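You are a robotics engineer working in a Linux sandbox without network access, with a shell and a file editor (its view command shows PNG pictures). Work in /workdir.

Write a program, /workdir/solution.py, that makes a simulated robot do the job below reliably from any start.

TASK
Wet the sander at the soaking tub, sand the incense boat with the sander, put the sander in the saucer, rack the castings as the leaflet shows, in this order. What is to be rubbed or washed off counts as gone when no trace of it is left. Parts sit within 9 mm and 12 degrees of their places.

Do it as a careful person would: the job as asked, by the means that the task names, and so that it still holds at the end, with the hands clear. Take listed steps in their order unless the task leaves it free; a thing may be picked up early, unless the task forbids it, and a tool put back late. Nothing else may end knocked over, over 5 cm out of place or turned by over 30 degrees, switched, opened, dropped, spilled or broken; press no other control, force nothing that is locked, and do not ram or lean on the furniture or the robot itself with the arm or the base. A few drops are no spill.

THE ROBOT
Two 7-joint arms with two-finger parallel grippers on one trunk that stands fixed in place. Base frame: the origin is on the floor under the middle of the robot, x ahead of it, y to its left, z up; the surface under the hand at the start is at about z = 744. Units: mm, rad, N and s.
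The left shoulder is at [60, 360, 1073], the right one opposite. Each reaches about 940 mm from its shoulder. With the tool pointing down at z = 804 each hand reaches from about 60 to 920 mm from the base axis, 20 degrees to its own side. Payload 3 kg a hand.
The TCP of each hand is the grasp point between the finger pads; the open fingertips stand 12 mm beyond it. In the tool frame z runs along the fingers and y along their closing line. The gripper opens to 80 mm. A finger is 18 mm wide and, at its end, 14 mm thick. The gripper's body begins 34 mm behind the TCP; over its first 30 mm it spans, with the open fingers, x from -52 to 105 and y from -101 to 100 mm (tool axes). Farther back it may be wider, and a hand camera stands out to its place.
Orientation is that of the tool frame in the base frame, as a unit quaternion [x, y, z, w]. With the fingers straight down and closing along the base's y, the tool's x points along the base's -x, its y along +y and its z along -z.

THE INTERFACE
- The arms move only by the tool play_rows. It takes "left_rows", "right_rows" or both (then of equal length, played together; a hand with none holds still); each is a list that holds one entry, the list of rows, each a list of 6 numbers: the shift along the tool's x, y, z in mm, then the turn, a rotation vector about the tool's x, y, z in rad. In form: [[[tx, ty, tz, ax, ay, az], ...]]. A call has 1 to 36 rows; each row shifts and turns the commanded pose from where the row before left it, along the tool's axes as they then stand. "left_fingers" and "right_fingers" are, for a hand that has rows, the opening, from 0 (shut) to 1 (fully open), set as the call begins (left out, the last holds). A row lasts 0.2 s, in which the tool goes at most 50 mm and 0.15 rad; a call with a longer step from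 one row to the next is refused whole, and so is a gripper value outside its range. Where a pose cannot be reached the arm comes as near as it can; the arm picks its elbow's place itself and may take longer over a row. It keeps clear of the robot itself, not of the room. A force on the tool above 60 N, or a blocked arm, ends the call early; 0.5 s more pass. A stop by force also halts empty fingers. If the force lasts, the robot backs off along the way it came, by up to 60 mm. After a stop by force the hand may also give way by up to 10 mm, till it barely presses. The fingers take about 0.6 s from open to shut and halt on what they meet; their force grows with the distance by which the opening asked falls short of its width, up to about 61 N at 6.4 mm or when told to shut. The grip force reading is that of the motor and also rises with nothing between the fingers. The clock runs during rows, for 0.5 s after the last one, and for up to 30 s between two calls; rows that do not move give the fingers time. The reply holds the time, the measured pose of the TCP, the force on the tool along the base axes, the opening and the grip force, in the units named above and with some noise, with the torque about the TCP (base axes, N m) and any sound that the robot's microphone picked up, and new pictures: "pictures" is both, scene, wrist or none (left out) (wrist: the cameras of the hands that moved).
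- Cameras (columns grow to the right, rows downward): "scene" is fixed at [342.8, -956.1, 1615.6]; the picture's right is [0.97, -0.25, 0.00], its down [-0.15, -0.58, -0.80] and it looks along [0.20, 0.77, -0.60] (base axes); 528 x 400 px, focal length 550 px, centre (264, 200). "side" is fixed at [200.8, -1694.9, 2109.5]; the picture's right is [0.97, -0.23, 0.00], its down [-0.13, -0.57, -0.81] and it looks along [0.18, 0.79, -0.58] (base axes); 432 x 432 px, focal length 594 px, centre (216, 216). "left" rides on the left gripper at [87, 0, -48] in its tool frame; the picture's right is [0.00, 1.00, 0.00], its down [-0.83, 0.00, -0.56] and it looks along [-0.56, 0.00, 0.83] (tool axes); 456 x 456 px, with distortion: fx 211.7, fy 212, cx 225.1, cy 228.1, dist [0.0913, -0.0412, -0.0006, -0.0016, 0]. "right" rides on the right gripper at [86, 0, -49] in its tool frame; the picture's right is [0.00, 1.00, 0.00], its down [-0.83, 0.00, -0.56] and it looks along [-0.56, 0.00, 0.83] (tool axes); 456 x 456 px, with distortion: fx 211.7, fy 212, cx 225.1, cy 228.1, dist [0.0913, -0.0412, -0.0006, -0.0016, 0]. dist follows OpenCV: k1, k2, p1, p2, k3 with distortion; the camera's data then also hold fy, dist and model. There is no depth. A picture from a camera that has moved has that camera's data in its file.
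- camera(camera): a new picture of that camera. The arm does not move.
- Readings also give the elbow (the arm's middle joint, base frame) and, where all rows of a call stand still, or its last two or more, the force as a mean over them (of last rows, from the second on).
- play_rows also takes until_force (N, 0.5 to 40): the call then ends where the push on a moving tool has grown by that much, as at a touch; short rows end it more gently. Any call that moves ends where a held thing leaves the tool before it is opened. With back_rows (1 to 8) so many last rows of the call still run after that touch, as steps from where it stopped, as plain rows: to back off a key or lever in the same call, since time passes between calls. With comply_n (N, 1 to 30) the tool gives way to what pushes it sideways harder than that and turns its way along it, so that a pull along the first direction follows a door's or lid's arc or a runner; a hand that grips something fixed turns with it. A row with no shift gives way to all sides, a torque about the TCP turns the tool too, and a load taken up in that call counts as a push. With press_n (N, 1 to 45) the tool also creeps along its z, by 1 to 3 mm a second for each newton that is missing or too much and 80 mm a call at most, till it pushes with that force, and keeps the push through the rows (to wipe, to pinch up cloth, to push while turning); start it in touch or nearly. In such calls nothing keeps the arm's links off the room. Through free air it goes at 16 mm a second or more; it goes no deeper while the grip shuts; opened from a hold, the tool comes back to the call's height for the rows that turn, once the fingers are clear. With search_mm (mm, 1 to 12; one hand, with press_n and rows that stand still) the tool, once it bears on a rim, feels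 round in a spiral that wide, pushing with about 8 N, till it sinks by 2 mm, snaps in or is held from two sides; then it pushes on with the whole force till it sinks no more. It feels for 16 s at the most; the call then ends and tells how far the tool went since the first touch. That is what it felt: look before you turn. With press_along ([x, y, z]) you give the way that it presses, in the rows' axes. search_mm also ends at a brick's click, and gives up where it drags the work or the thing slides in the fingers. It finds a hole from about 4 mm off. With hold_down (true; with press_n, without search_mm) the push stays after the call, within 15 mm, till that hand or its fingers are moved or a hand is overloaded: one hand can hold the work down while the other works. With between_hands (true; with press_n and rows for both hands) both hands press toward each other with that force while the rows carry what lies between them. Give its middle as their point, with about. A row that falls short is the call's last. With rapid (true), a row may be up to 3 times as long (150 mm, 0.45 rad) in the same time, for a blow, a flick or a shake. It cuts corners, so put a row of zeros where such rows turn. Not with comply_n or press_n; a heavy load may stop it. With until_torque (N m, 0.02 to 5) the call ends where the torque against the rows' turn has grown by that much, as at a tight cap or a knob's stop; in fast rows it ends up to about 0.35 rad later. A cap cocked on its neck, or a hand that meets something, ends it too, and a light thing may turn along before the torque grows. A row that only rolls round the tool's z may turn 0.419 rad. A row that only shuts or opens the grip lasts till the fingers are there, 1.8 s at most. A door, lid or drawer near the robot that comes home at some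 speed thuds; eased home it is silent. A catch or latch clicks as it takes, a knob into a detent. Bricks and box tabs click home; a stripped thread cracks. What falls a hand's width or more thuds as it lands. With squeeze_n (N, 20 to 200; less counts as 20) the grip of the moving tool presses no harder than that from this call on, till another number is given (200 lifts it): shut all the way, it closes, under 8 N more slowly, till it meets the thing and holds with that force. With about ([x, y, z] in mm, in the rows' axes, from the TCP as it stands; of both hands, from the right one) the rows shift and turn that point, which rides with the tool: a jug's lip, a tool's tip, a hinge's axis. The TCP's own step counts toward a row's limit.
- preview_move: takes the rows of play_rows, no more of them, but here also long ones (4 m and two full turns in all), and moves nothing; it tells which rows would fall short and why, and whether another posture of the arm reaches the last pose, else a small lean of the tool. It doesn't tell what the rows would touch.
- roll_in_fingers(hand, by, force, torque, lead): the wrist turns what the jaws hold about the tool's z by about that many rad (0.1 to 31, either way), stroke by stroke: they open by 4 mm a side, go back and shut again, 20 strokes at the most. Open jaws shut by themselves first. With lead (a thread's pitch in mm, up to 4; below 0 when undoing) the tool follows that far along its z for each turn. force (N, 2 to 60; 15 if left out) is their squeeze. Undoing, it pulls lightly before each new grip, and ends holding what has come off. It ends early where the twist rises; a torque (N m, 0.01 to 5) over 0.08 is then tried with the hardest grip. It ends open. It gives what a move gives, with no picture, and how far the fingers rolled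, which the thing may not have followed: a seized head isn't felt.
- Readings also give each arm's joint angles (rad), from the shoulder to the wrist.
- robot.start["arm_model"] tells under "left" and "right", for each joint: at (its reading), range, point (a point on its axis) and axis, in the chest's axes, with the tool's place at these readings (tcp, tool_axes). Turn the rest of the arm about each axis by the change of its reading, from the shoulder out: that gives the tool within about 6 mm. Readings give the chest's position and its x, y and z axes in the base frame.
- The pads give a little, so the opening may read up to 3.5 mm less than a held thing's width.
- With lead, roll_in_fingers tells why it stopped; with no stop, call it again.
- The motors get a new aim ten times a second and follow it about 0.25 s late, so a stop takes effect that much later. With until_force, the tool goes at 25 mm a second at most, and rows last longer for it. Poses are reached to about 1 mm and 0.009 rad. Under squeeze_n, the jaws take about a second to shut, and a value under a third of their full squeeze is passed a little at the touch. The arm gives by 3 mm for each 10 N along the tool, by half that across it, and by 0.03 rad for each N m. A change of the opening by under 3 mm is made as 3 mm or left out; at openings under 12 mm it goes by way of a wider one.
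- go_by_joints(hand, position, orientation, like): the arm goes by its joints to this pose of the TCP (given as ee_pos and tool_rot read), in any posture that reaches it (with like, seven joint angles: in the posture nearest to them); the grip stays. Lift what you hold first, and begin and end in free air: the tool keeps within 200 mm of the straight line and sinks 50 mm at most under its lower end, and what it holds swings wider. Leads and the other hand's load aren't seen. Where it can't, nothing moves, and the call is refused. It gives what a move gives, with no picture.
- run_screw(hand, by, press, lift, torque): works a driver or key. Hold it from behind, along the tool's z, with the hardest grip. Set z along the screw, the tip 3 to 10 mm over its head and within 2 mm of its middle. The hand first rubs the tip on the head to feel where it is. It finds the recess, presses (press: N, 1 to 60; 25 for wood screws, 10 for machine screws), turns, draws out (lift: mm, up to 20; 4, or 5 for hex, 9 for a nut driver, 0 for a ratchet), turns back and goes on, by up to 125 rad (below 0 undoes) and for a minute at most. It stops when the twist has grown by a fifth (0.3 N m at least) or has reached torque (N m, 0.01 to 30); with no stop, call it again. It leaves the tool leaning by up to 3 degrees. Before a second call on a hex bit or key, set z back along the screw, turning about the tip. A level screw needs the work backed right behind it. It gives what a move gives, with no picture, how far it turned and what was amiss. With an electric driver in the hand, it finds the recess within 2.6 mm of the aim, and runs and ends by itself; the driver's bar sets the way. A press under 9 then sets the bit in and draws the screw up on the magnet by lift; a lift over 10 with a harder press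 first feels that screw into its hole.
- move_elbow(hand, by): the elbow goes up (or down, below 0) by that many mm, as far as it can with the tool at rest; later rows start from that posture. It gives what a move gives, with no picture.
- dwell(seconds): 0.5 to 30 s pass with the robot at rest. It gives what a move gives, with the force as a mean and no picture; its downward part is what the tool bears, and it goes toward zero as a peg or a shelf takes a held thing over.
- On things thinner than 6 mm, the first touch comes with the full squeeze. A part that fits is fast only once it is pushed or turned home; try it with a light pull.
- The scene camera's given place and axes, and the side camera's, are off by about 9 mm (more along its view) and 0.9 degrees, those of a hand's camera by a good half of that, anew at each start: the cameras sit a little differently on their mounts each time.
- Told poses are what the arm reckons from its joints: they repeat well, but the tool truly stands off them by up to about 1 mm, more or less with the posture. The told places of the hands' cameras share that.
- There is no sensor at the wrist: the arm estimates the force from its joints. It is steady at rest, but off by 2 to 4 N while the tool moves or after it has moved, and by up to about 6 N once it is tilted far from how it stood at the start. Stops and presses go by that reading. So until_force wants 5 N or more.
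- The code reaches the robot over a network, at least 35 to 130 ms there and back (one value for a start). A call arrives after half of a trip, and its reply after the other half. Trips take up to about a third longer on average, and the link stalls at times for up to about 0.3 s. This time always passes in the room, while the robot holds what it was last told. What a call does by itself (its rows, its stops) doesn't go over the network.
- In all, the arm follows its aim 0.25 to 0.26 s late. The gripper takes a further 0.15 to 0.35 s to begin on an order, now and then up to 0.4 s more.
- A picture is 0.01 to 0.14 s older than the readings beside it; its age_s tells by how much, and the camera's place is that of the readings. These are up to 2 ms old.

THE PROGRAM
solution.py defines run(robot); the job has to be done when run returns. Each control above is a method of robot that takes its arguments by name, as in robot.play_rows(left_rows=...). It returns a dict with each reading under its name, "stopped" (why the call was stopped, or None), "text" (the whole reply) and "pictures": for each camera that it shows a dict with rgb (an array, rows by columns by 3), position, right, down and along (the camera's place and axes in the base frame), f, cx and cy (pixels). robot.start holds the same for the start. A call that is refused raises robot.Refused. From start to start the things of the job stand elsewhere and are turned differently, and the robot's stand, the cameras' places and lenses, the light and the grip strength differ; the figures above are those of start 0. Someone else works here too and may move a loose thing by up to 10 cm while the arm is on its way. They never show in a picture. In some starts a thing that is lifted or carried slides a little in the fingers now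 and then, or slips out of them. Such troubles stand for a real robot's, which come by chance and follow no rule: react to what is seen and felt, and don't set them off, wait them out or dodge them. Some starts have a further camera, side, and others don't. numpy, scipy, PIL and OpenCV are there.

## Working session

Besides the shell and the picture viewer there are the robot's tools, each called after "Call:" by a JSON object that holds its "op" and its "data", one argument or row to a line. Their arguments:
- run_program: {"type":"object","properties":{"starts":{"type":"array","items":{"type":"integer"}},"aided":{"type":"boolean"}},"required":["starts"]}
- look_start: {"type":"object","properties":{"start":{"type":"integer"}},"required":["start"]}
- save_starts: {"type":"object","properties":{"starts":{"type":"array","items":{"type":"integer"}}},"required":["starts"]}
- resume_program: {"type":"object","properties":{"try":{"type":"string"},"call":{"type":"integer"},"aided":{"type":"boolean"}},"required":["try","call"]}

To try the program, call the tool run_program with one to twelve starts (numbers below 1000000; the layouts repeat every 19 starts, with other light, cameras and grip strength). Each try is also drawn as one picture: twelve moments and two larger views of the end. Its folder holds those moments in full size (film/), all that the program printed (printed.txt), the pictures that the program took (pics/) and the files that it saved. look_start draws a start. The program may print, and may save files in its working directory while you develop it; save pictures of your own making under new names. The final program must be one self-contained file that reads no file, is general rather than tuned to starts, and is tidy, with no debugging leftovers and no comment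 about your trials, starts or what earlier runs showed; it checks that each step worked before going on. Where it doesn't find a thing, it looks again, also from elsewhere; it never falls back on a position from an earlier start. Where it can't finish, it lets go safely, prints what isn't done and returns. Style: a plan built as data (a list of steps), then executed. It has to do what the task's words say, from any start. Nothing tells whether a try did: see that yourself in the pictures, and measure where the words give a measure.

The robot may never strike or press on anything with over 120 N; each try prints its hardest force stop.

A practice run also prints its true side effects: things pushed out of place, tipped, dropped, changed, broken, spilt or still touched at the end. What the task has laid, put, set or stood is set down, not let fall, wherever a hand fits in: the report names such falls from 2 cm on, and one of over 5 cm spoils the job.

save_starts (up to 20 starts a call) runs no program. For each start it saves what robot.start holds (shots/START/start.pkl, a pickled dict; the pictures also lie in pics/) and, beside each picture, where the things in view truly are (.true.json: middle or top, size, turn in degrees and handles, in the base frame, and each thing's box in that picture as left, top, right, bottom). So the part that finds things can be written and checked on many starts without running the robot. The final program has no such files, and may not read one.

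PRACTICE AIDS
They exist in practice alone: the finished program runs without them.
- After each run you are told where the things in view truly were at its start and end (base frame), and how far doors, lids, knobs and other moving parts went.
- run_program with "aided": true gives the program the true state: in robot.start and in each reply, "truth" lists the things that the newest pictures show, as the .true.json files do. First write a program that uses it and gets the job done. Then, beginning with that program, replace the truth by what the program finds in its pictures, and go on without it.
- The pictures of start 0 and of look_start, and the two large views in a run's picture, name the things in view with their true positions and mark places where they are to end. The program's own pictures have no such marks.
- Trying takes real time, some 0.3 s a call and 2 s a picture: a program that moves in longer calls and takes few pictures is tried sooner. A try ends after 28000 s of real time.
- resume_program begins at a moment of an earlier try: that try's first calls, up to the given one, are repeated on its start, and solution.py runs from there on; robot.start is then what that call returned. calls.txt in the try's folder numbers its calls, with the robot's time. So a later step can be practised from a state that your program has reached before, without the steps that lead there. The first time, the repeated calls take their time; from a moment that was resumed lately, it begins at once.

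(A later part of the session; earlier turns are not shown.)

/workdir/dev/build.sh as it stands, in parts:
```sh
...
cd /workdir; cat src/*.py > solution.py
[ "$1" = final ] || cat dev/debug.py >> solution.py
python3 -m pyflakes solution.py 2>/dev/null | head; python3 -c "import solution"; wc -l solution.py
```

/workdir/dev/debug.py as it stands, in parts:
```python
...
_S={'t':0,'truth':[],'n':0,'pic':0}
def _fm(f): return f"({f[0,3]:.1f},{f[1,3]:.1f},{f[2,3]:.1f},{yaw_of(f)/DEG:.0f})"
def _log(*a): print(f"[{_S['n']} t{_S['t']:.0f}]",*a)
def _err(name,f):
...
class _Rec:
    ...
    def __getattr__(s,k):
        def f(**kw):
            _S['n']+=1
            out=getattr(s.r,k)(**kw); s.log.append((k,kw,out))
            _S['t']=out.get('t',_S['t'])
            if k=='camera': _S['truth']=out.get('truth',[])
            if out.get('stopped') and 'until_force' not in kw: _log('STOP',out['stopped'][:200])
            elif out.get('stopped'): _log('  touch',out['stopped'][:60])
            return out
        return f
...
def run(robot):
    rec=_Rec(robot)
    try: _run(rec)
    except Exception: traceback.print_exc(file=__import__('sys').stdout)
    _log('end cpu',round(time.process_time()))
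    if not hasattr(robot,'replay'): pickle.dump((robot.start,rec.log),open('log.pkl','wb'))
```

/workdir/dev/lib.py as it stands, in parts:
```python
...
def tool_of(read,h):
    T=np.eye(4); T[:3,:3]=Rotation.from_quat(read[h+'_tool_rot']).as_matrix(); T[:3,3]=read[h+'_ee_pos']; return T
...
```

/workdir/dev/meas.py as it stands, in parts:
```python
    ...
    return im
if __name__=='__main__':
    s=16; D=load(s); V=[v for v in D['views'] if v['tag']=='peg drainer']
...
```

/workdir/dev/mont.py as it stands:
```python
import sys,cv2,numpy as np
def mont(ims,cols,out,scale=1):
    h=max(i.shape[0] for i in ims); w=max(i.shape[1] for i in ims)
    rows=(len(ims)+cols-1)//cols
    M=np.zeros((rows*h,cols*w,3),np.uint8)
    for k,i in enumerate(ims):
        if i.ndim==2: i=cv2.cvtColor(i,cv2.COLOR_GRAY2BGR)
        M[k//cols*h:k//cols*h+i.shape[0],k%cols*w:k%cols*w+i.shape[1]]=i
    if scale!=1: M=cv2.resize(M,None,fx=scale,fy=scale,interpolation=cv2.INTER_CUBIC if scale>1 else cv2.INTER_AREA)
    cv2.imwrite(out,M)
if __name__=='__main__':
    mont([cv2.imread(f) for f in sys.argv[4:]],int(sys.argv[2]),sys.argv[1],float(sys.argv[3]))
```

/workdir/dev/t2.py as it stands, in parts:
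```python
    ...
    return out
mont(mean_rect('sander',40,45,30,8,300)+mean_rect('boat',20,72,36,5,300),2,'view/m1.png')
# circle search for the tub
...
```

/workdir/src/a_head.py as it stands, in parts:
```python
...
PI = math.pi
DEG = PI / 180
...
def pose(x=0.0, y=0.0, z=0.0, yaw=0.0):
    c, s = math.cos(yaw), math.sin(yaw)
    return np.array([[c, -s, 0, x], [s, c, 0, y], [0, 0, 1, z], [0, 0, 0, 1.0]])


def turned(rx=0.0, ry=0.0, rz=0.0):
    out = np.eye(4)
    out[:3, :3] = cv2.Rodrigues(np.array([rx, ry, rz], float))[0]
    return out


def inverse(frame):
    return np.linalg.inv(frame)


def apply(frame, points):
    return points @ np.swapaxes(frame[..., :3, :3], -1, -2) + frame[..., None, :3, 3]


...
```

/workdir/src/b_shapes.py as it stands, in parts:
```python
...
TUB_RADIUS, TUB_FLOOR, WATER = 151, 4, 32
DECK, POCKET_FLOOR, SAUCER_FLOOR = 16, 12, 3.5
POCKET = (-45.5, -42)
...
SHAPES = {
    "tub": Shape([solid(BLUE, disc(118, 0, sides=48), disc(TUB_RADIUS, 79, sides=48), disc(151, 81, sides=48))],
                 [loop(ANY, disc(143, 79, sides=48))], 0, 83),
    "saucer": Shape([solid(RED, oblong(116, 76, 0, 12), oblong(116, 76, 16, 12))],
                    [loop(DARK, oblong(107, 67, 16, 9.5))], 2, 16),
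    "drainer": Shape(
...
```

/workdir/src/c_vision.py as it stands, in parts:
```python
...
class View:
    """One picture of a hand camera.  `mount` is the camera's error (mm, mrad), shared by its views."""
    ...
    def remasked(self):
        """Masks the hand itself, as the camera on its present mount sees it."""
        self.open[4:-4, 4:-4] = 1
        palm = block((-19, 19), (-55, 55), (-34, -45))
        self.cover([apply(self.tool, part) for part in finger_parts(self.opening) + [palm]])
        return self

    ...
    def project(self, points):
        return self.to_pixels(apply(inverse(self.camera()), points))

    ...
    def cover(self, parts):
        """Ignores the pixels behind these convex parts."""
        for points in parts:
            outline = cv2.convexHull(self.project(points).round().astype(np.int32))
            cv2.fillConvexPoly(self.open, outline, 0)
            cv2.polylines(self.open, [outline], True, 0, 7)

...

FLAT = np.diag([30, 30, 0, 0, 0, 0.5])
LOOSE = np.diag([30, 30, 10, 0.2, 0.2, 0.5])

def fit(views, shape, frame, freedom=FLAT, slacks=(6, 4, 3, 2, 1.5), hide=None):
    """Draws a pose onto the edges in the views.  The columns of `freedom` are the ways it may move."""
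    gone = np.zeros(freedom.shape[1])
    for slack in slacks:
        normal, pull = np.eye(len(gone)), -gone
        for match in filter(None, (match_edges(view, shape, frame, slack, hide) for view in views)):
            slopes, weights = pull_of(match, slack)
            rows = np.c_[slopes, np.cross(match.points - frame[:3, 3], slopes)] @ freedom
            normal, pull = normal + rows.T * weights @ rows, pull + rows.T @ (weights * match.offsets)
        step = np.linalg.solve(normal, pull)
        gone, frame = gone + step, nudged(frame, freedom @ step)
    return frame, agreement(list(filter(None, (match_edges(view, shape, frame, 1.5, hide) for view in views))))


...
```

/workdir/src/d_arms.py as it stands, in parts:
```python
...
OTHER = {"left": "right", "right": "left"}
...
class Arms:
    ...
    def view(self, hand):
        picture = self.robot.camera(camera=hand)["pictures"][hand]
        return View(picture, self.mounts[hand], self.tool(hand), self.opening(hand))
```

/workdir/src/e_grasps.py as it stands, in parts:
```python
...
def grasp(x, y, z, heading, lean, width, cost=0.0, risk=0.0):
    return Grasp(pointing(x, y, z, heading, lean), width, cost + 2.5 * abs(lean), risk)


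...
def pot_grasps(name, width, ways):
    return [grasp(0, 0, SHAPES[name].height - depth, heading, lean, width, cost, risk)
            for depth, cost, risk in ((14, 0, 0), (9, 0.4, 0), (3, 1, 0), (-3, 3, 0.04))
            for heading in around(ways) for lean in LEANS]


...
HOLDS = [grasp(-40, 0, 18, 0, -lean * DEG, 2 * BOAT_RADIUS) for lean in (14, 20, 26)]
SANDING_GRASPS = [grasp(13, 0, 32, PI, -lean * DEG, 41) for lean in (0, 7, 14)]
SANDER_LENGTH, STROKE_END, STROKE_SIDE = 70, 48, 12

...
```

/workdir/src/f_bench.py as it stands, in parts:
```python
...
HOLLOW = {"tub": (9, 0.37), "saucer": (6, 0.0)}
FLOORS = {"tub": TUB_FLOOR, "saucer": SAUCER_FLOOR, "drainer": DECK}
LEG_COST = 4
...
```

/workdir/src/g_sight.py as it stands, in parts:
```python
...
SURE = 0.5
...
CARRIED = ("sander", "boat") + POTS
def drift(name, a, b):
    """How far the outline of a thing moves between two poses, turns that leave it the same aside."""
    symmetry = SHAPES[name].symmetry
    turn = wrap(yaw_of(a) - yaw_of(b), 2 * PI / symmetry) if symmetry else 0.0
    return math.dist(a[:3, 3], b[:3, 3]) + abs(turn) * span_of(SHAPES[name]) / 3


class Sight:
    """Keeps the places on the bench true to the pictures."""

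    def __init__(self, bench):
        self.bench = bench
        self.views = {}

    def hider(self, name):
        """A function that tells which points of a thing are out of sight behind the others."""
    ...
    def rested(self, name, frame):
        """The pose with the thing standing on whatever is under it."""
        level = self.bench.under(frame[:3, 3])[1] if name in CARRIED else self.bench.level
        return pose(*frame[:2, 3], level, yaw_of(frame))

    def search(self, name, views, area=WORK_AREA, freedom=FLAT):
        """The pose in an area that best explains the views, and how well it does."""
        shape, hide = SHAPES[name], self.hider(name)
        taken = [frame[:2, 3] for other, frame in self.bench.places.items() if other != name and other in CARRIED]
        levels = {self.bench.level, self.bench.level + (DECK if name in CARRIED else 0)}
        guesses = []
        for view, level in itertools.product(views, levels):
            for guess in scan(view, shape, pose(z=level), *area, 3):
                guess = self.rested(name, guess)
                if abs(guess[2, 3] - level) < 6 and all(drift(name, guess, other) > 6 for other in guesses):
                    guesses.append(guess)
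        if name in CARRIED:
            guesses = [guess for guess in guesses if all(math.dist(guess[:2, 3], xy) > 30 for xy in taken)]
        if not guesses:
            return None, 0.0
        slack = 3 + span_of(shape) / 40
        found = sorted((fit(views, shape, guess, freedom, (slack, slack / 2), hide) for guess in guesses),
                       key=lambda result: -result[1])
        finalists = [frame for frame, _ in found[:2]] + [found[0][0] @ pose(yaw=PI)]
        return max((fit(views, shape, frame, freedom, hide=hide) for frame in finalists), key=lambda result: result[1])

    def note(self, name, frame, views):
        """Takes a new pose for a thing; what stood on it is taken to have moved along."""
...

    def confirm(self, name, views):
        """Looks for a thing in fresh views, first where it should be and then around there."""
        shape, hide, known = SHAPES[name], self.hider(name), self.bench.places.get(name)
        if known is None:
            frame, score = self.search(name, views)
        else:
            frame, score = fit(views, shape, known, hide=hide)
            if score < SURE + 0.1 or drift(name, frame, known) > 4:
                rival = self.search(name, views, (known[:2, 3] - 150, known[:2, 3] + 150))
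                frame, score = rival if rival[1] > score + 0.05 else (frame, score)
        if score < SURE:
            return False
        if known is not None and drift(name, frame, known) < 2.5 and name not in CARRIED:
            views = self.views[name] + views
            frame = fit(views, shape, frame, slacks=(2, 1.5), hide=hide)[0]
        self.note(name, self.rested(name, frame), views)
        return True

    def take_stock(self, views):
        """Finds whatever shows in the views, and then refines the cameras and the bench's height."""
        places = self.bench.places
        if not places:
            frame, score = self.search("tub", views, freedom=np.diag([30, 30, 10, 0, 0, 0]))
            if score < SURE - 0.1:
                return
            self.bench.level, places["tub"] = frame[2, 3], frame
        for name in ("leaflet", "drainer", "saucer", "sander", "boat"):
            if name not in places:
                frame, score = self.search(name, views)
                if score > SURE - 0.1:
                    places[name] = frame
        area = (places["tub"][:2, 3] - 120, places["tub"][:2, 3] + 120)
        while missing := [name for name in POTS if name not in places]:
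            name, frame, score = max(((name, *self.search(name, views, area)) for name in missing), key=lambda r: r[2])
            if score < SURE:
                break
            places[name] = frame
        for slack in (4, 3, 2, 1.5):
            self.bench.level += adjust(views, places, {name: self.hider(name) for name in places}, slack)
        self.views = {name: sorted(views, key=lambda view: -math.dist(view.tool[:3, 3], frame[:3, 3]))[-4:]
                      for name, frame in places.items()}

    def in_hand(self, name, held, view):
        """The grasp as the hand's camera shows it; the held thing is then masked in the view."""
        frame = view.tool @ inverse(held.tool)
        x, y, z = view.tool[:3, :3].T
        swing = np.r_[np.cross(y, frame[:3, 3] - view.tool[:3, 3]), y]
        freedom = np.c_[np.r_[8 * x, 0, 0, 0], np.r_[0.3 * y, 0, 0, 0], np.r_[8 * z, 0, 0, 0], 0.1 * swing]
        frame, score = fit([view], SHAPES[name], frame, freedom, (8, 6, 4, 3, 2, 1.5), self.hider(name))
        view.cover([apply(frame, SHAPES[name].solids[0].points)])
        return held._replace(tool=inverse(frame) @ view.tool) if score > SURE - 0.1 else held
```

View /workdir/runs/010_start10/film.png

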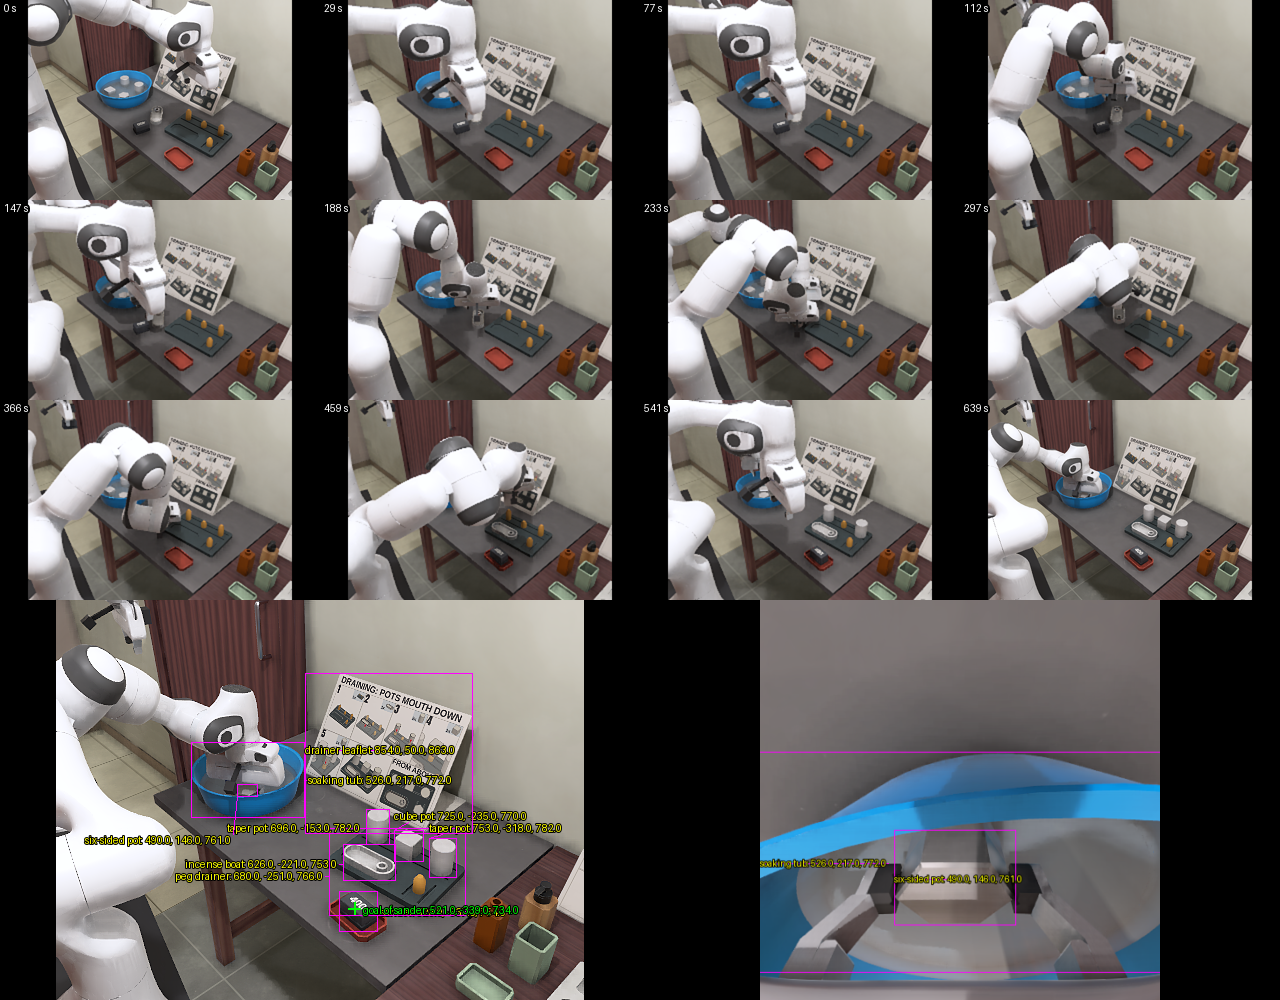

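```bash
cd /workdir && cat > dev/replay.py <<'E'
import sys,pickle,io,contextlib
sys.path.insert(0,'/workdir/dev')
from lib import *
def load(run):
    """views of a run, with true places where aided"""
    start,log=pickle.load(open(glob.glob(f'/workdir/runs/{run}*/log.pkl')[0],'rb'))
    import re
    txt=open(glob.glob(f'/workdir/runs/{run}*/printed.txt')[0]).read()
    m=re.findall(r'mounts \[(.*?)\] \[(.*?)\]',txt)[-1]
    M={'right':np.array(m[0].split(),float),'left':np.array(m[1].split(),float)}
    V={}; last=start
    for i,(k,kw,out) in enumerate(log,1):
        if k=='camera':
            h=kw['camera']; v=View(out['pictures'][h],M[h],tool_of(last,h),last[h+'_gripper_width']); v.hand=h; v.truth=out.get('truth',[]); V[i]=v
        elif 't' in out: last=out
    C=[(int(a),n,pose(float(x),float(y),float(z),float(w)*DEG)) for a,n,x,y,z,w in re.findall(r'\[(\d+) t\d+\]\s+confirm (.*?) True \((.*?),(.*?),(.*?),(.*?)\)',txt)]
    return V,C,log
def calls(run,a,b):
    start,log=pickle.load(open(glob.glob(f'/workdir/runs/{run}*/log.pkl')[0],'rb'))
    for i,(k,kw,out) in enumerate(log,1):
        if a<=i<=b:
            if k!='play_rows': print(i,k,kw); continue
            h='left' if 'left_rows' in kw else 'right'
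            print(i,h[0],len(kw[h+'_rows'][0]),{x[-7:]:np.round(y,2).tolist() for x,y in kw.items() if 'rows' not in x and 'along' not in x},out['t'],out[h+'_ee_pos'],out[h+'_force'],out[h+'_ft_torque'],out[h+'_gripper_width'],out[OTHER[h]+'_force'],(out['stopped'] or '')[:90],[l[:100] for l in out['text'].split('\n') if not l.startswith(('left','right','chest','t:','stopped'))] or '')
if __name__=='__main__': calls(sys.argv[1],int(sys.argv[2]),int(sys.argv[3]))
E
python3 dev/replay.py 010 72 88; cat > dev/rim.py <<'E'
from replay import *
def rect(v,f,k=5):
    xs,ys=np.meshgrid(np.arange(-70,70,1/k),np.arange(33,-33,-1/k))
    px=v.project(apply(f,np.dstack([xs,ys,0*xs+20]))).astype(np.float32)
    return cv2.remap(v.rgb[...,::-1],px,None,cv2.INTER_CUBIC)
if __name__=='__main__':
    ims=[]
    for run in sys.argv[1:]:
        V,C,log=load(run)
        for i,n,f in C:
            if n=='boat':
                f=fit([V[i]],SHAPES['boat'],f)[0]
                im=rect(V[i],f,3.5); cv2.putText(im,f'{run} {i}',(150,120),0,0.6,(0,0,255),1); ims.append(im)
    mont(ims,3,'view/m1.png')
E
python3 dev/rim.py 010
```

```text
Traceback (most recent call last):
  File "/workdir/dev/replay.py", line 25, in <module>
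    if __name__=='__main__': calls(sys.argv[1],int(sys.argv[2]),int(sys.argv[3]))
                             ~~~~~^^^^^^^^^^^^^^^^^^^^^^^^^^^^^^^^^^^^^^^^^^^^^^^
  File "/workdir/dev/replay.py", line 19, in calls
    start,log=pickle.load(open(glob.glob(f'/workdir/runs/{run}*/log.pkl')[0],'rb'))
                               ~~~~~~~~~~~~~~~~~~~~~~~~~~~~~~~~~~~~~~~~~~^^^
IndexError: list index out of range
Traceback (most recent call last):
  File "/workdir/dev/rim.py", line 9, in <module>
    V,C,log=load(run)
            ~~~~^^^^^
  File "/workdir/dev/replay.py", line 6, in load
    start,log=pickle.load(open(glob.glob(f'/workdir/runs/{run}*/log.pkl')[0],'rb'))
                               ~~~~~~~~~~~~~~~~~~~~~~~~~~~~~~~~~~~~~~~~~~^^^
IndexError: list index out of range
```

View /workdir/view/m1.png

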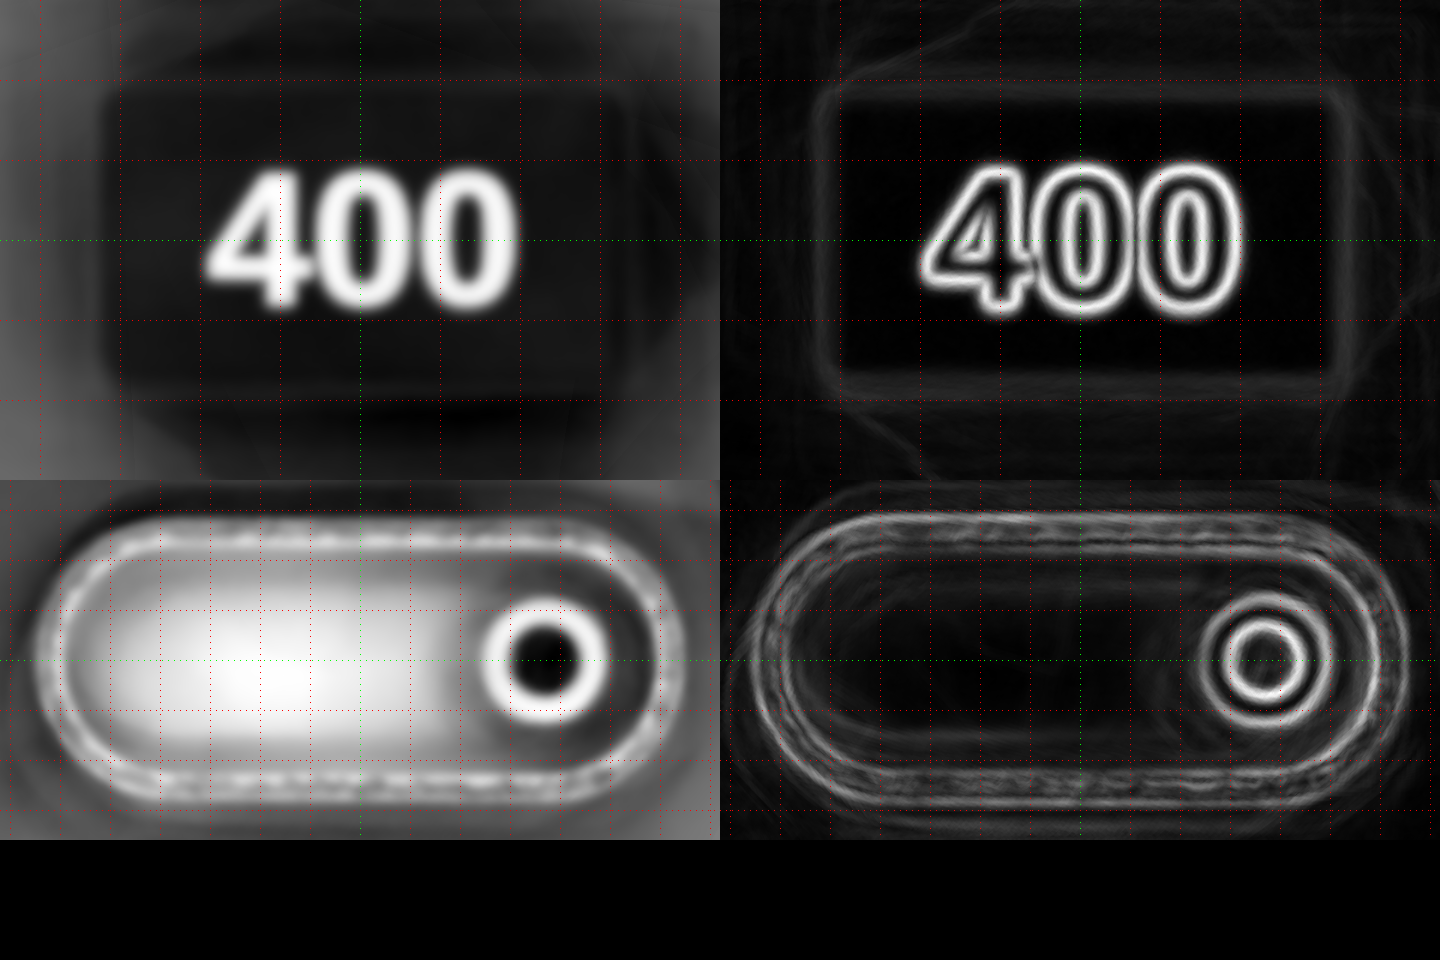

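```bash
cd /workdir && ls -la runs/010_start10 runs/009_start1 | head -30; ls runs/010_start10/pics | head -20; sed -n 72,90p runs/010_start10/calls.txt | cut -c1-200; tail -3 runs/010_start10/printed.txt; cat runs/010_start10/pics/$(ls runs/010_start10/pics | grep -v true | grep json | tail -1)
```

```text
runs/009_start1:
total 16044
drwxr-xr-x  4 agent agent     4096 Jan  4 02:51 .
drwxr-xr-x 16 agent agent     4096 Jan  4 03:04 ..
-rw-r--r--  1 agent agent     1224 Jan  1  1970 calls.txt
-rw-r--r--  1 agent agent 14993399 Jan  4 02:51 data.pkl
drwxr-xr-x  2 agent agent     4096 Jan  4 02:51 film
-rw-r--r--  1 agent agent  1403548 Jan  1  1970 film.png
drwxr-xr-x  2 agent agent     4096 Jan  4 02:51 pics
-rw-r--r--  1 agent agent        0 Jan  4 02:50 printed.txt
-rw-r--r--  1 agent agent     4563 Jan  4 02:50 solution.py

runs/010_start10:
total 1488
drwxr-xr-x  4 agent agent    4096 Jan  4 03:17 .
drwxr-xr-x 16 agent agent    4096 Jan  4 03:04 ..
-rw-r--r--  1 agent agent    5475 Jan  1  1970 calls.txt
drwxr-xr-x  2 agent agent    4096 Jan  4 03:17 film
-rw-r--r--  1 agent agent 1419433 Jan  1  1970 film.png
drwxr-xr-x  2 agent agent    4096 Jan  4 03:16 pics
-rw-r--r--  1 agent agent    7760 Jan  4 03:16 printed.txt
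-rw-r--r--  1 agent agent   67340 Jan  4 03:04 solution.py
000_left.json
000_left.png
000_right.json
000_right.png
000_scene.json
000_scene.png
000_side.json
000_side.png
004_right.json
004_right.png
006_right.json
006_right.png
009_right.json
009_right.png
011_right.json
011_right.png
014_right.json
014_right.png
018_left.json
018_left.png
72 197.9 s play_rows
73 205.1 s play_rows
74 206.4 s play_rows
75 210.2 s play_rows
76 212.4 s play_rows
77 220.3 s play_rows
78 221.3 s play_rows
79 222.9 s play_rows
80 225.2 s play_rows
81 233.0 s play_rows
82 234.0 s play_rows
83 236.1 s play_rows
84 241.3 s play_rows
85 243.1 s play_rows
86 244.6 s play_rows
87 246.0 s play_rows
88 246.1 s camera
89 247.1 s play_rows
90 251.4 s play_rows
rack the six-sided pot: the right hand did not close on the six-sided pot as it should
Not done: rack the six-sided pot; draw the hands back
[262 t639] end cpu 54
{"position": [431.0, 83.6, 888.3], "right": [-0.7188, 0.6952, -0.005], "down": [0.5731, 0.5966, 0.5616], "along": [0.3935, 0.4008, -0.8274], "f": 211.7, "cx": 225.1, "cy": 228.1, "fy": 212.0, "dist": [0.0913, -0.0412, -0.0006, -0.0016, 0], "model": "radial", "age_s": 0.04}
```

```bash
cd /workdir && python3 - <<'E'
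s=open('dev/debug.py').read()
s=s.replace("s.log.append((k,kw,out))","s.log.append((k,kw,{a:b for a,b in out.items() if a!='pictures'}))")
s=s.replace("pickle.dump((robot.start,rec.log)","pickle.dump(({a:b for a,b in robot.start.items() if a!='pictures'},rec.log)")
open('dev/debug.py','w').write(s)
s=open('dev/replay.py').read()
a=s.index('def load('); b=s.index('def calls(')
s=s[:a]+'''import json,re,os
def rundir(run): return sorted(glob.glob(f'/workdir/runs/{run}') or glob.glob(f'/workdir/runs/{run.replace("_","_start")}') or glob.glob(f'/workdir/runs/{run}*'))[0]
def picture(d,i,h):
    p=json.load(open(f'{d}/pics/{i:03d}_{h}.json')); p['rgb']=np.ascontiguousarray(cv2.imread(f'{d}/pics/{i:03d}_{h}.png')[...,::-1]); return p
class Lazy(dict):
    def __init__(s,mk): s.mk=mk
    def __missing__(s,i): s[i]=s.mk(i); return s[i]
def load(run):
    d=rundir(run); txt=open(d+'/printed.txt').read()
    start,log=pickle.load(open(d+'/log.pkl','rb')) if os.path.exists(d+'/log.pkl') else (None,None)
    m=re.findall(r'mounts \\[(.*?)\\] \\[(.*?)\\]',txt)[-1]
    M={'right':np.array(m[0].split(),float),'left':np.array(m[1].split(),float)}
    def mk(i):
        h=glob.glob(f'{d}/pics/{i:03d}_*.png')[0].split('_')[-1][:-4]; p=picture(d,i,h)
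        if log:
            last=[o for k,kw,o in log[:i] if 'left_ee_pos' in o][-1]; v=View(p,M[h],tool_of(last,h),last[h+'_gripper_width']); v.truth=log[i-1][2].get('truth',[])
        else:
            v=View(p,M[h],np.eye(4),80); v.tool=v.told@inverse(np.array([[0,-.826,-.563,87],[1,0,0,0],[0,-.563,.826,-48],[0,0,0,1]])); v.remasked()
        v.hand=h; return v
    C=[(int(a),n,pose(float(x),float(y),float(z),float(w)*DEG)) for a,n,x,y,z,w in re.findall(r'\\[(\\d+) t\\d+\\]\\s+confirm (.*?) True \\((.*?),(.*?),(.*?),(.*?)\\)',txt)]
    return Lazy(mk),C,log
'''+s[b:].replace("glob.glob(f'/workdir/runs/{run}*/log.pkl')[0]","rundir(run)+'/log.pkl'")
open('dev/replay.py','w').write(s)
E
python3 dev/rim.py 010; python3 dev/mont.py view/m2.png 3 1 runs/010_start10/pics/{059,092,141}_left.png
```

```text
Traceback (most recent call last):
  File "/workdir/dev/rim.py", line 12, in <module>
    f=fit([V[i]],SHAPES['boat'],f)[0]
           ~^^^
  File "/workdir/dev/replay.py", line 10, in __missing__
    def __missing__(s,i): s[i]=s.mk(i); return s[i]
                               ~~~~^^^
  File "/workdir/dev/replay.py", line 17, in mk
    h=glob.glob(f'{d}/pics/{i:03d}_*.png')[0].split('_')[-1][:-4]; p=picture(d,i,h)
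      ~~~~~~~~~~~~~~~~~~~~~~~~~~~~~~~~~~~~^^^
IndexError: list index out of range
[ WARN:0@0.004] global loadsave.cpp:275 findDecoder imread_('runs/010_start10/pics/059_left.png'): can't open/read file: check file path/integrity
[ WARN:0@0.005] global loadsave.cpp:275 findDecoder imread_('runs/010_start10/pics/092_left.png'): can't open/read file: check file path/integrity
[ WARN:0@0.005] global loadsave.cpp:275 findDecoder imread_('runs/010_start10/pics/141_left.png'): can't open/read file: check file path/integrity
Traceback (most recent call last):
  File "/workdir/dev/mont.py", line 12, in <module>
    mont([cv2.imread(f) for f in sys.argv[4:]],int(sys.argv[2]),sys.argv[1],float(sys.argv[3]))
    ~~~~^^^^^^^^^^^^^^^^^^^^^^^^^^^^^^^^^^^^^^^^^^^^^^^^^^^^^^^^^^^^^^^^^^^^^^^^^^^^^^^^^^^^^^^
  File "/workdir/dev/mont.py", line 3, in mont
    h=max(i.shape[0] for i in ims); w=max(i.shape[1] for i in ims)
  File "/workdir/dev/mont.py", line 3, in <genexpr>
    h=max(i.shape[0] for i in ims); w=max(i.shape[1] for i in ims)
          ^^^^^^^
AttributeError: 'NoneType' object has no attribute 'shape'
```

View /workdir/view/m1.png

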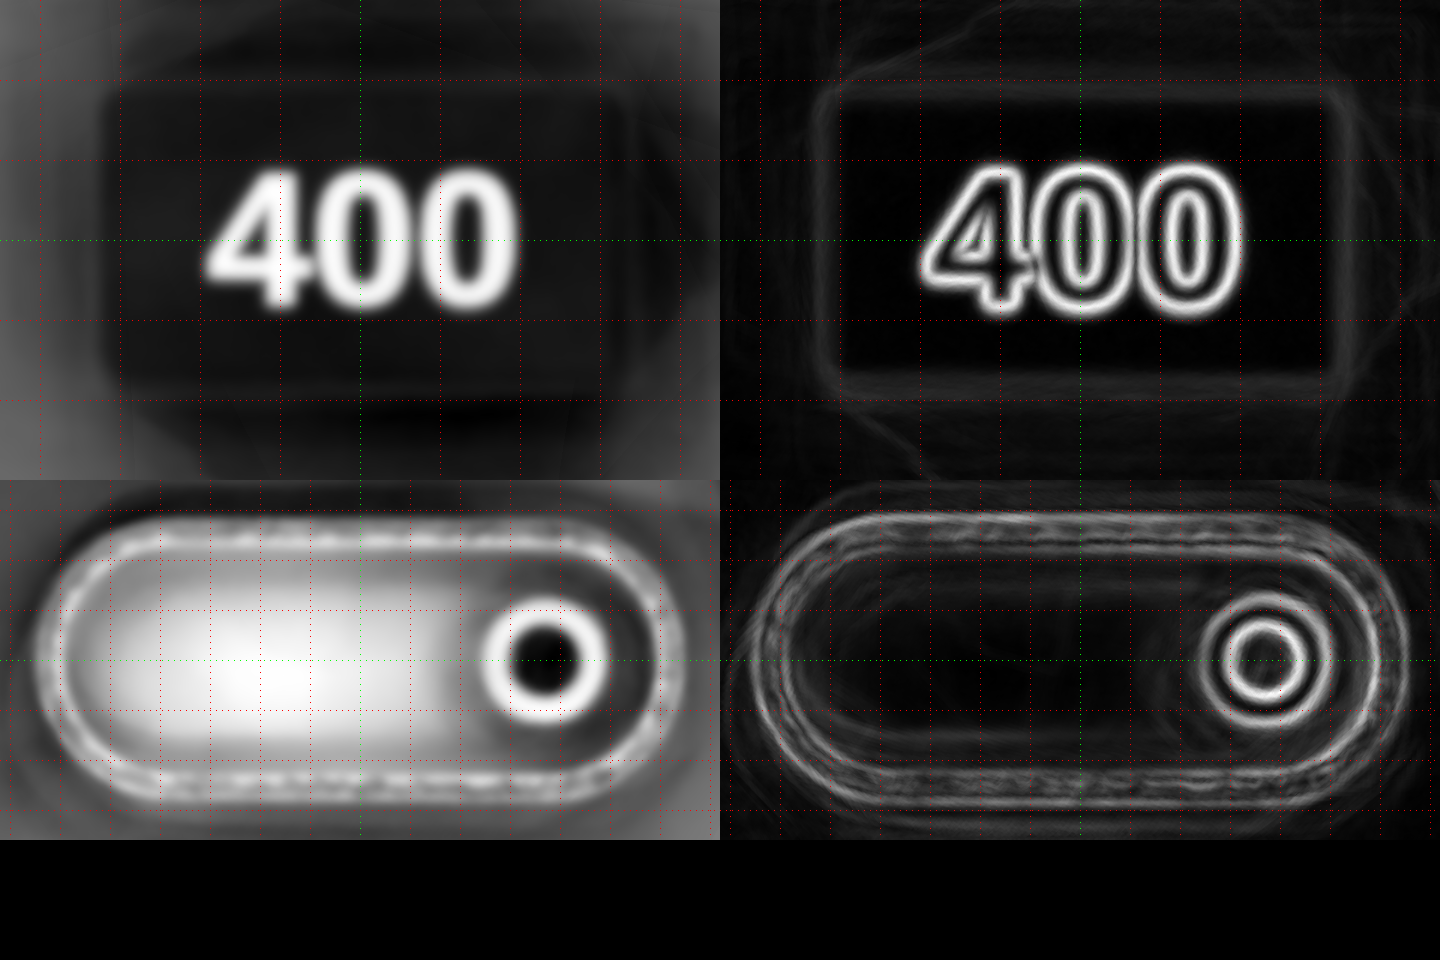

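View /workdir/view/m2.png

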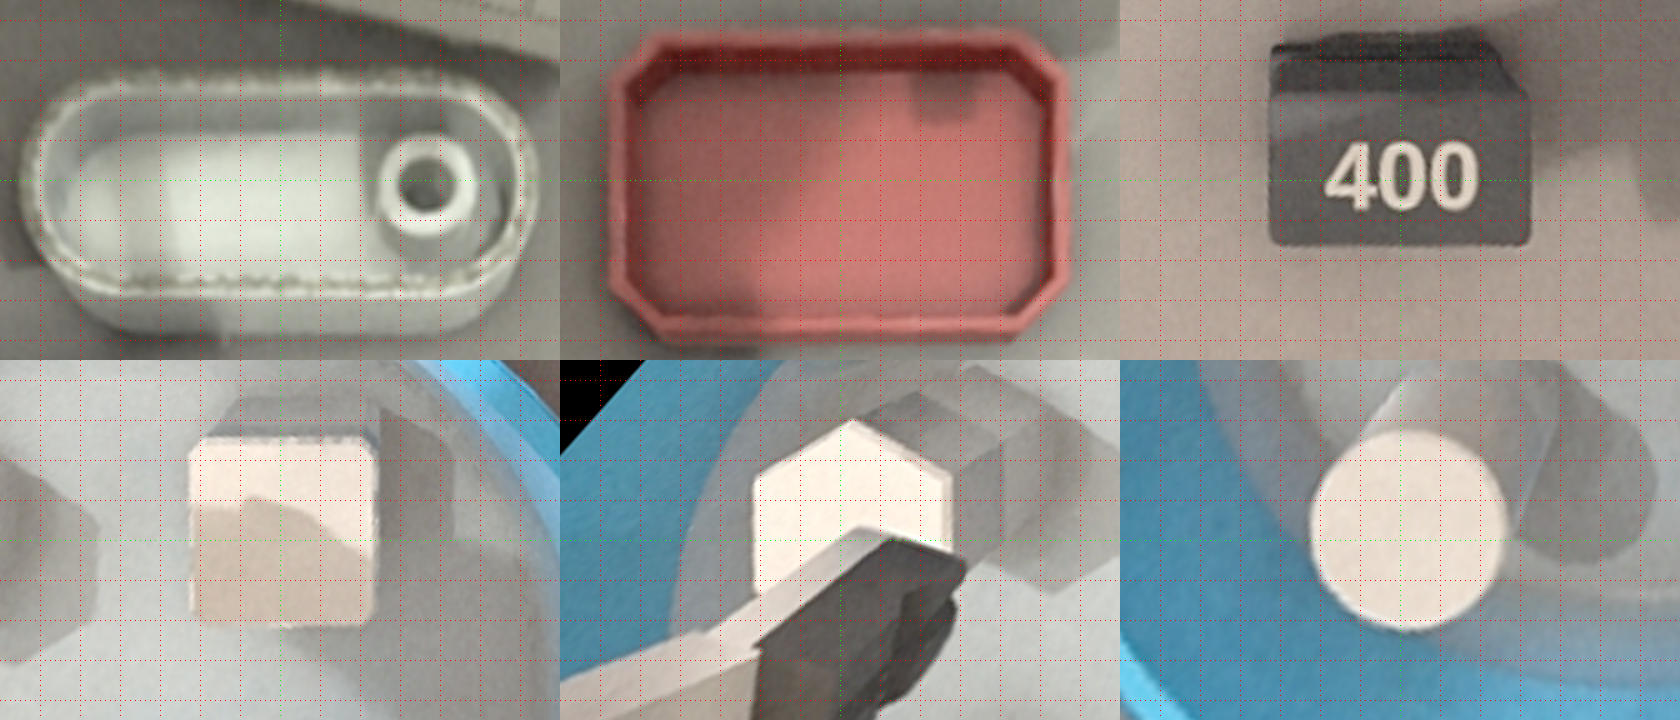

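```bash
cd /workdir && rm -f view/*; ls runs/010_start10/pics/*.png | xargs -n1 basename | tr '\n' ' '; echo; grep camera runs/010_start10/calls.txt | cut -d' ' -f1 | tr '\n' ' '
```

```text
000_left.png 000_right.png 000_scene.png 000_side.png 004_right.png 006_right.png 009_right.png 011_right.png 014_right.png 018_left.png 020_left.png 023_left.png 025_left.png 028_left.png 031_left.png 033_left.png 039_right.png 041_right.png 044_right.png 047_right.png 054_right.png 063_right.png 068_left.png 075_left.png 087_right.png 111_right.png 115_left.png 126_right.png 133_right.png 140_right.png 143_right.png 166_right.png 172_left.png 179_left.png 184_right.png 190_right.png 198_right.png 200_right.png 207_right.png 214_right.png 216_right.png 223_right.png 230_right.png 235_left.png 241_left.png 249_left.png 254_right.png 261_right.png 268_right.png 270_right.png 284_right.png 297_right.png 
3 5 7 9 11 14 16 18 20 22 24 26 30 32 34 36 42 49 53 59 68 88 92 101 107 114 116 136 141 148 152 158 165 167 173 180 182 188 195 199 205 212 217 223 230 232 245 258 
```

```bash
cd /workdir && python3 - <<'E'
s=open('dev/replay.py').read()
s=s.replace("""def picture(d,i,h):
    p=json.load(open(f'{d}/pics/{i:03d}_{h}.json')); p['rgb']=np.ascontiguousarray(cv2.imread(f'{d}/pics/{i:03d}_{h}.png')[...,::-1]); return p""",
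"""def picfile(d,i):
    ns=[int(l.split()[0]) for l in open(d+'/calls.txt') if l.strip().endswith('camera')]
    return [f for f in sorted(glob.glob(d+'/pics/*.png'),key=lambda f:int(f.split('/')[-1].split('_')[0])) if '/000_' not in f][ns.index(i)]
def picture(d,i):
    f=picfile(d,i); p=json.load(open(f[:-3]+'json')); p['rgb']=np.ascontiguousarray(cv2.imread(f)[...,::-1]); return p""")
s=s.replace("h=glob.glob(f'{d}/pics/{i:03d}_*.png')[0].split('_')[-1][:-4]; p=picture(d,i,h)","h=picfile(d,i).split('_')[-1][:-4]; p=picture(d,i)")
open('dev/replay.py','w').write(s)
E
cat > dev/pics.py <<'E'
from replay import *
# pics.py cols run:call ...
ims=[]
for a in sys.argv[2:]:
    run,cs=a.split(':')
    for c in cs.split(','):
        im=cv2.imread(picfile(rundir(run),int(c))); cv2.putText(im,f'{run} {c}',(5,448),0,0.6,(0,0,255),1); ims.append(im)
mont(ims,int(sys.argv[1]),'view/m2.png')
E
python3 dev/rim.py 010 && python3 dev/pics.py 3 010:59,92,141 && ls view
```

```text
m1.png
m2.png
```

View /workdir/view/m1.png

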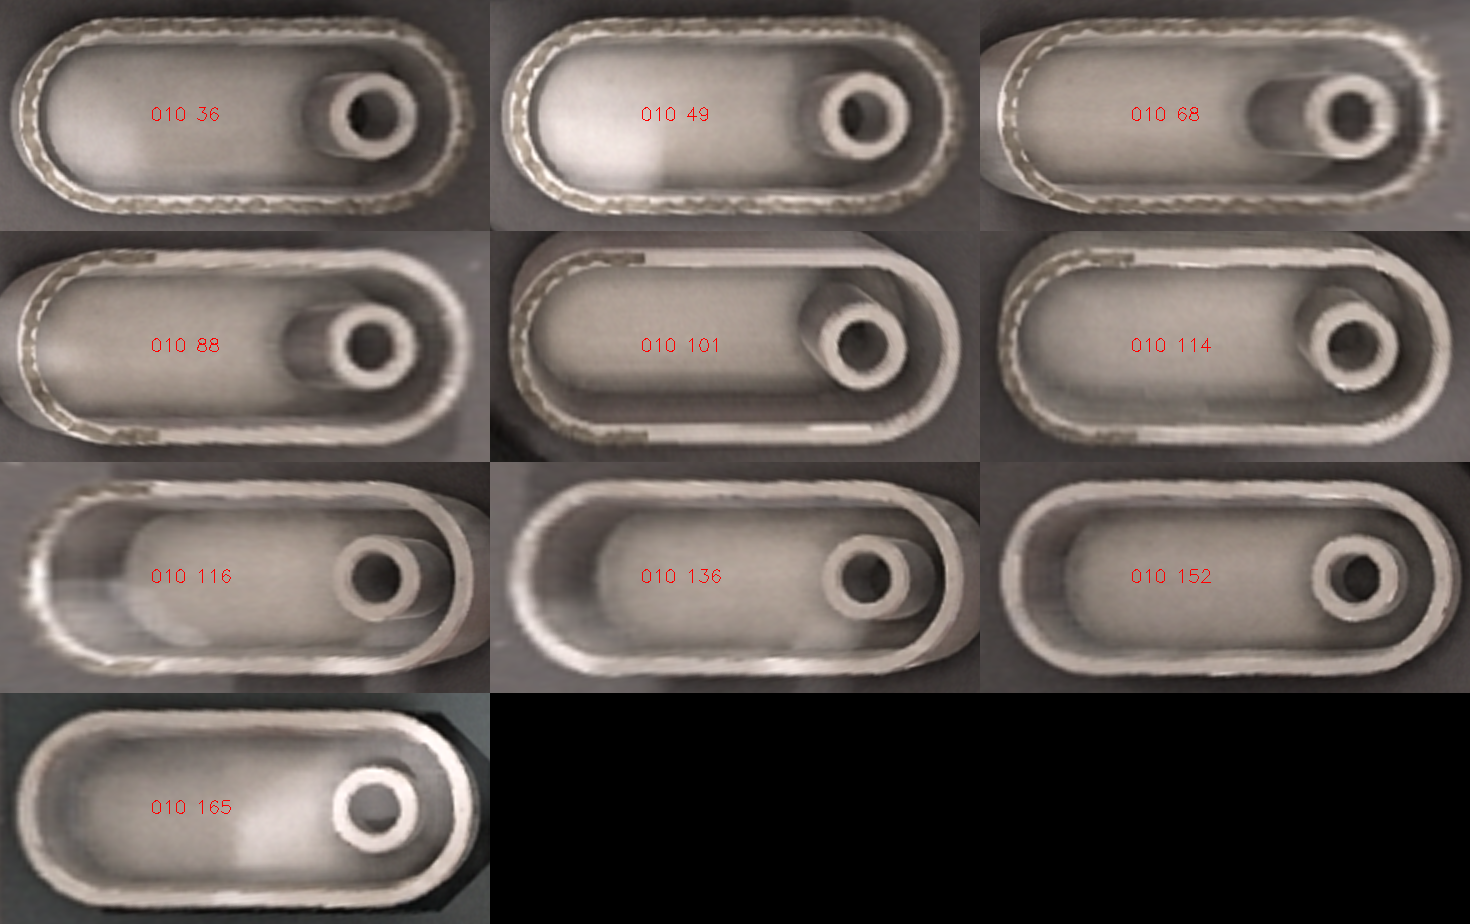

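View /workdir/view/m2.png

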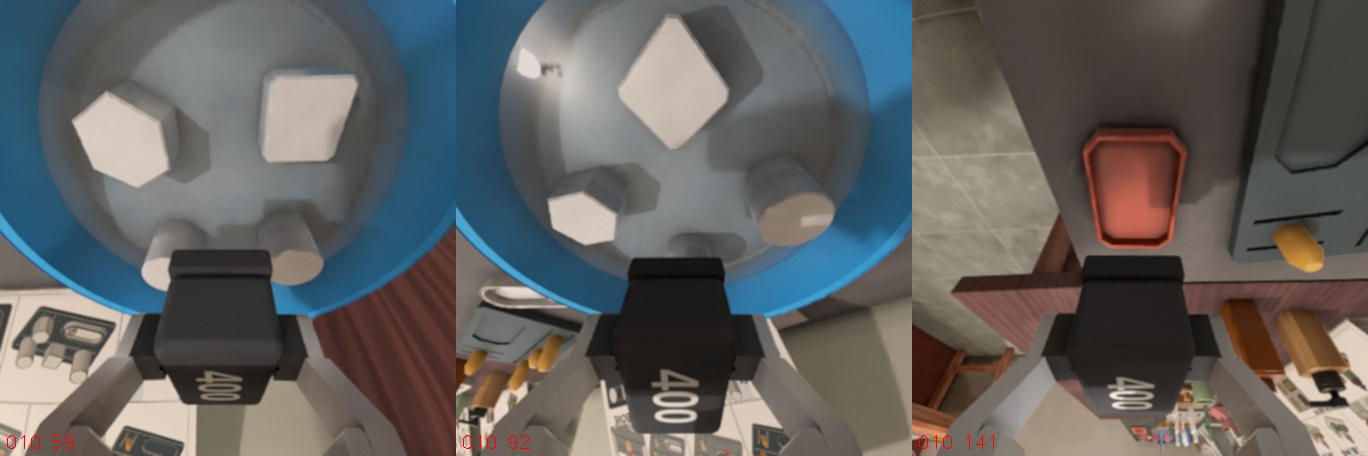

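```bash
cd /workdir && python3 - <<'E'
def sub(f,*pairs):
    s=open(f).read()
    for a,b in pairs:
        assert a in s,(f,a)
        s=s.replace(a,b)
    open(f,'w').write(s)
open('dev/sub.py','w').write('''def sub(f,*pairs):
    f='/workdir/'+f; s=open(f).read()
    for a,b in pairs:
        assert a in s,(f,a)
        s=s.replace(a,b)
    open(f,'w').write(s)
def between(f,a,b,new):
    f='/workdir/'+f; s=open(f).read(); i=s.index(a); j=s.index(b,i+1) if b else len(s)
    open(f,'w').write(s[:i]+new+s[j:])
''')
import sys; sys.path.insert(0,'dev')
from sub import *
sub('src/e_grasps.py',("height - depth, heading, lean","height - depth, heading + PI / 2, lean"),("grasp(13, 0, 32,","grasp(11, 0, 31,"),("70, 48, 12","70, 42, 12"))
sub('src/b_shapes.py',("DECK, POCKET_FLOOR, SAUCER_FLOOR = 16, 12, 3.5","DECK, RIBS, POCKET_FLOOR, SAUCER_FLOOR = 16, 18, 13, 3.5"))
sub('src/f_bench.py',('"drainer": DECK','"drainer": RIBS'))
sub('src/h_job.py',(', DECK)',', RIBS)'))
between('src/g_sight.py','    def confirm(','    def take_stock','''    def confirm(self, name, views):
        """Looks for a thing in fresh views, first where it should be and then around there."""
        shape, hide, known = SHAPES[name], self.hider(name), self.bench.places.get(name)
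        if known is None:
            frame, score = self.search(name, views)
        else:
            frame, score = best_of(fit(views, shape, known, slacks=SLACKS[first:], hide=hide) for first in (0, 2))
            if score < SURE + 0.1 or drift(name, frame, known) > 6:
                rival = self.search(name, views, (known[:2, 3] - 150, known[:2, 3] + 150))
                frame, score = rival if rival[1] > score + 0.05 else (frame, score)
        if score < SURE:
            return False
        if known is not None and drift(name, frame, known) < 6 and name not in CARRIED:
            joint = fit(self.views[name] + views, shape, known, slacks=SLACKS[2:], hide=hide)[0]
            if fit(views, shape, joint, slacks=(), hide=hide)[1] > 0.7 * score:
                frame, views = joint, self.views[name] + views
        self.note(name, self.rested(name, frame), views)
        return True

''')
between('src/g_sight.py','        frame, score = fit([view], SHAPES[name], frame, freedom, (8','        view.cover([apply(frame','''        guesses = [view.tool @ pose(z=slid) @ turned(ry=swung) @ inverse(held.tool)
                   for slid in (0, 5, 10) for swung in (0, -0.15, 0.15, -0.3, 0.3)]
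        results = [fit([view], SHAPES[name], guess, freedom, hide=self.hider(name)) for guess in guesses]
        frame, score = best_of([(results[0][0], results[0][1] + 0.04)] + results)
''')
sub('src/g_sight.py',("return max((fit(views, shape, frame, freedom, hide=hide) for frame in finalists), key=lambda result: result[1])","return best_of(fit(views, shape, frame, freedom, hide=hide) for frame in finalists)"),
('class Sight:','''def best_of(results):
    return max(results, key=lambda result: result[-1])


class Sight:'''),
("name, frame, score = max(((name, *self.search(name, views, area)) for name in missing), key=lambda r: r[2])","name, frame, score = best_of((name, *self.search(name, views, area)) for name in missing)"))
sub('src/c_vision.py',("slacks=(6, 4, 3, 2, 1.5), hide","slacks=SLACKS, hide"),("FLAT = np.diag","SLACKS = (6, 4, 3, 2, 1.5)\nFLAT = np.diag"))
sub('dev/debug.py',("def _log(*a): print(f\"[{_S['n']} t{_S['t']:.0f}]\",*a)","_LOG=[]\ndef _log(*a): _LOG.append(' '.join(map(str,(f\"[{_S['n']} t{_S['t']:.0f}]\",)+a)))\n_print=print\ndef print(*a,**k): _print(f\"[{_S['n']}]\",*a,**k); _log('PRINT',*a)"),
("    _log('end cpu',round(time.process_time()))","    _log('end cpu',round(time.process_time())); open('log.txt','w').write('\\n'.join(_LOG)+'\\n')"),
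("            elif out.get('stopped'): _log('  touch',out['stopped'][:60])\n","            elif out.get('stopped') and 'force on the tool changed' not in out['stopped']: _log('STOP',out['stopped'][:200])\n            if 'sound' in out.get('text',''): _log('SOUND',[l for l in out['text'].split('\\n') if 'sound' in l])\n"))
sub('dev/replay.py',("txt=open(d+'/printed.txt').read()","txt=open(d+'/log.txt' if os.path.exists(d+'/log.txt') else d+'/printed.txt').read()"))
E
dev/build.sh
```

```text
1369 solution.py
```

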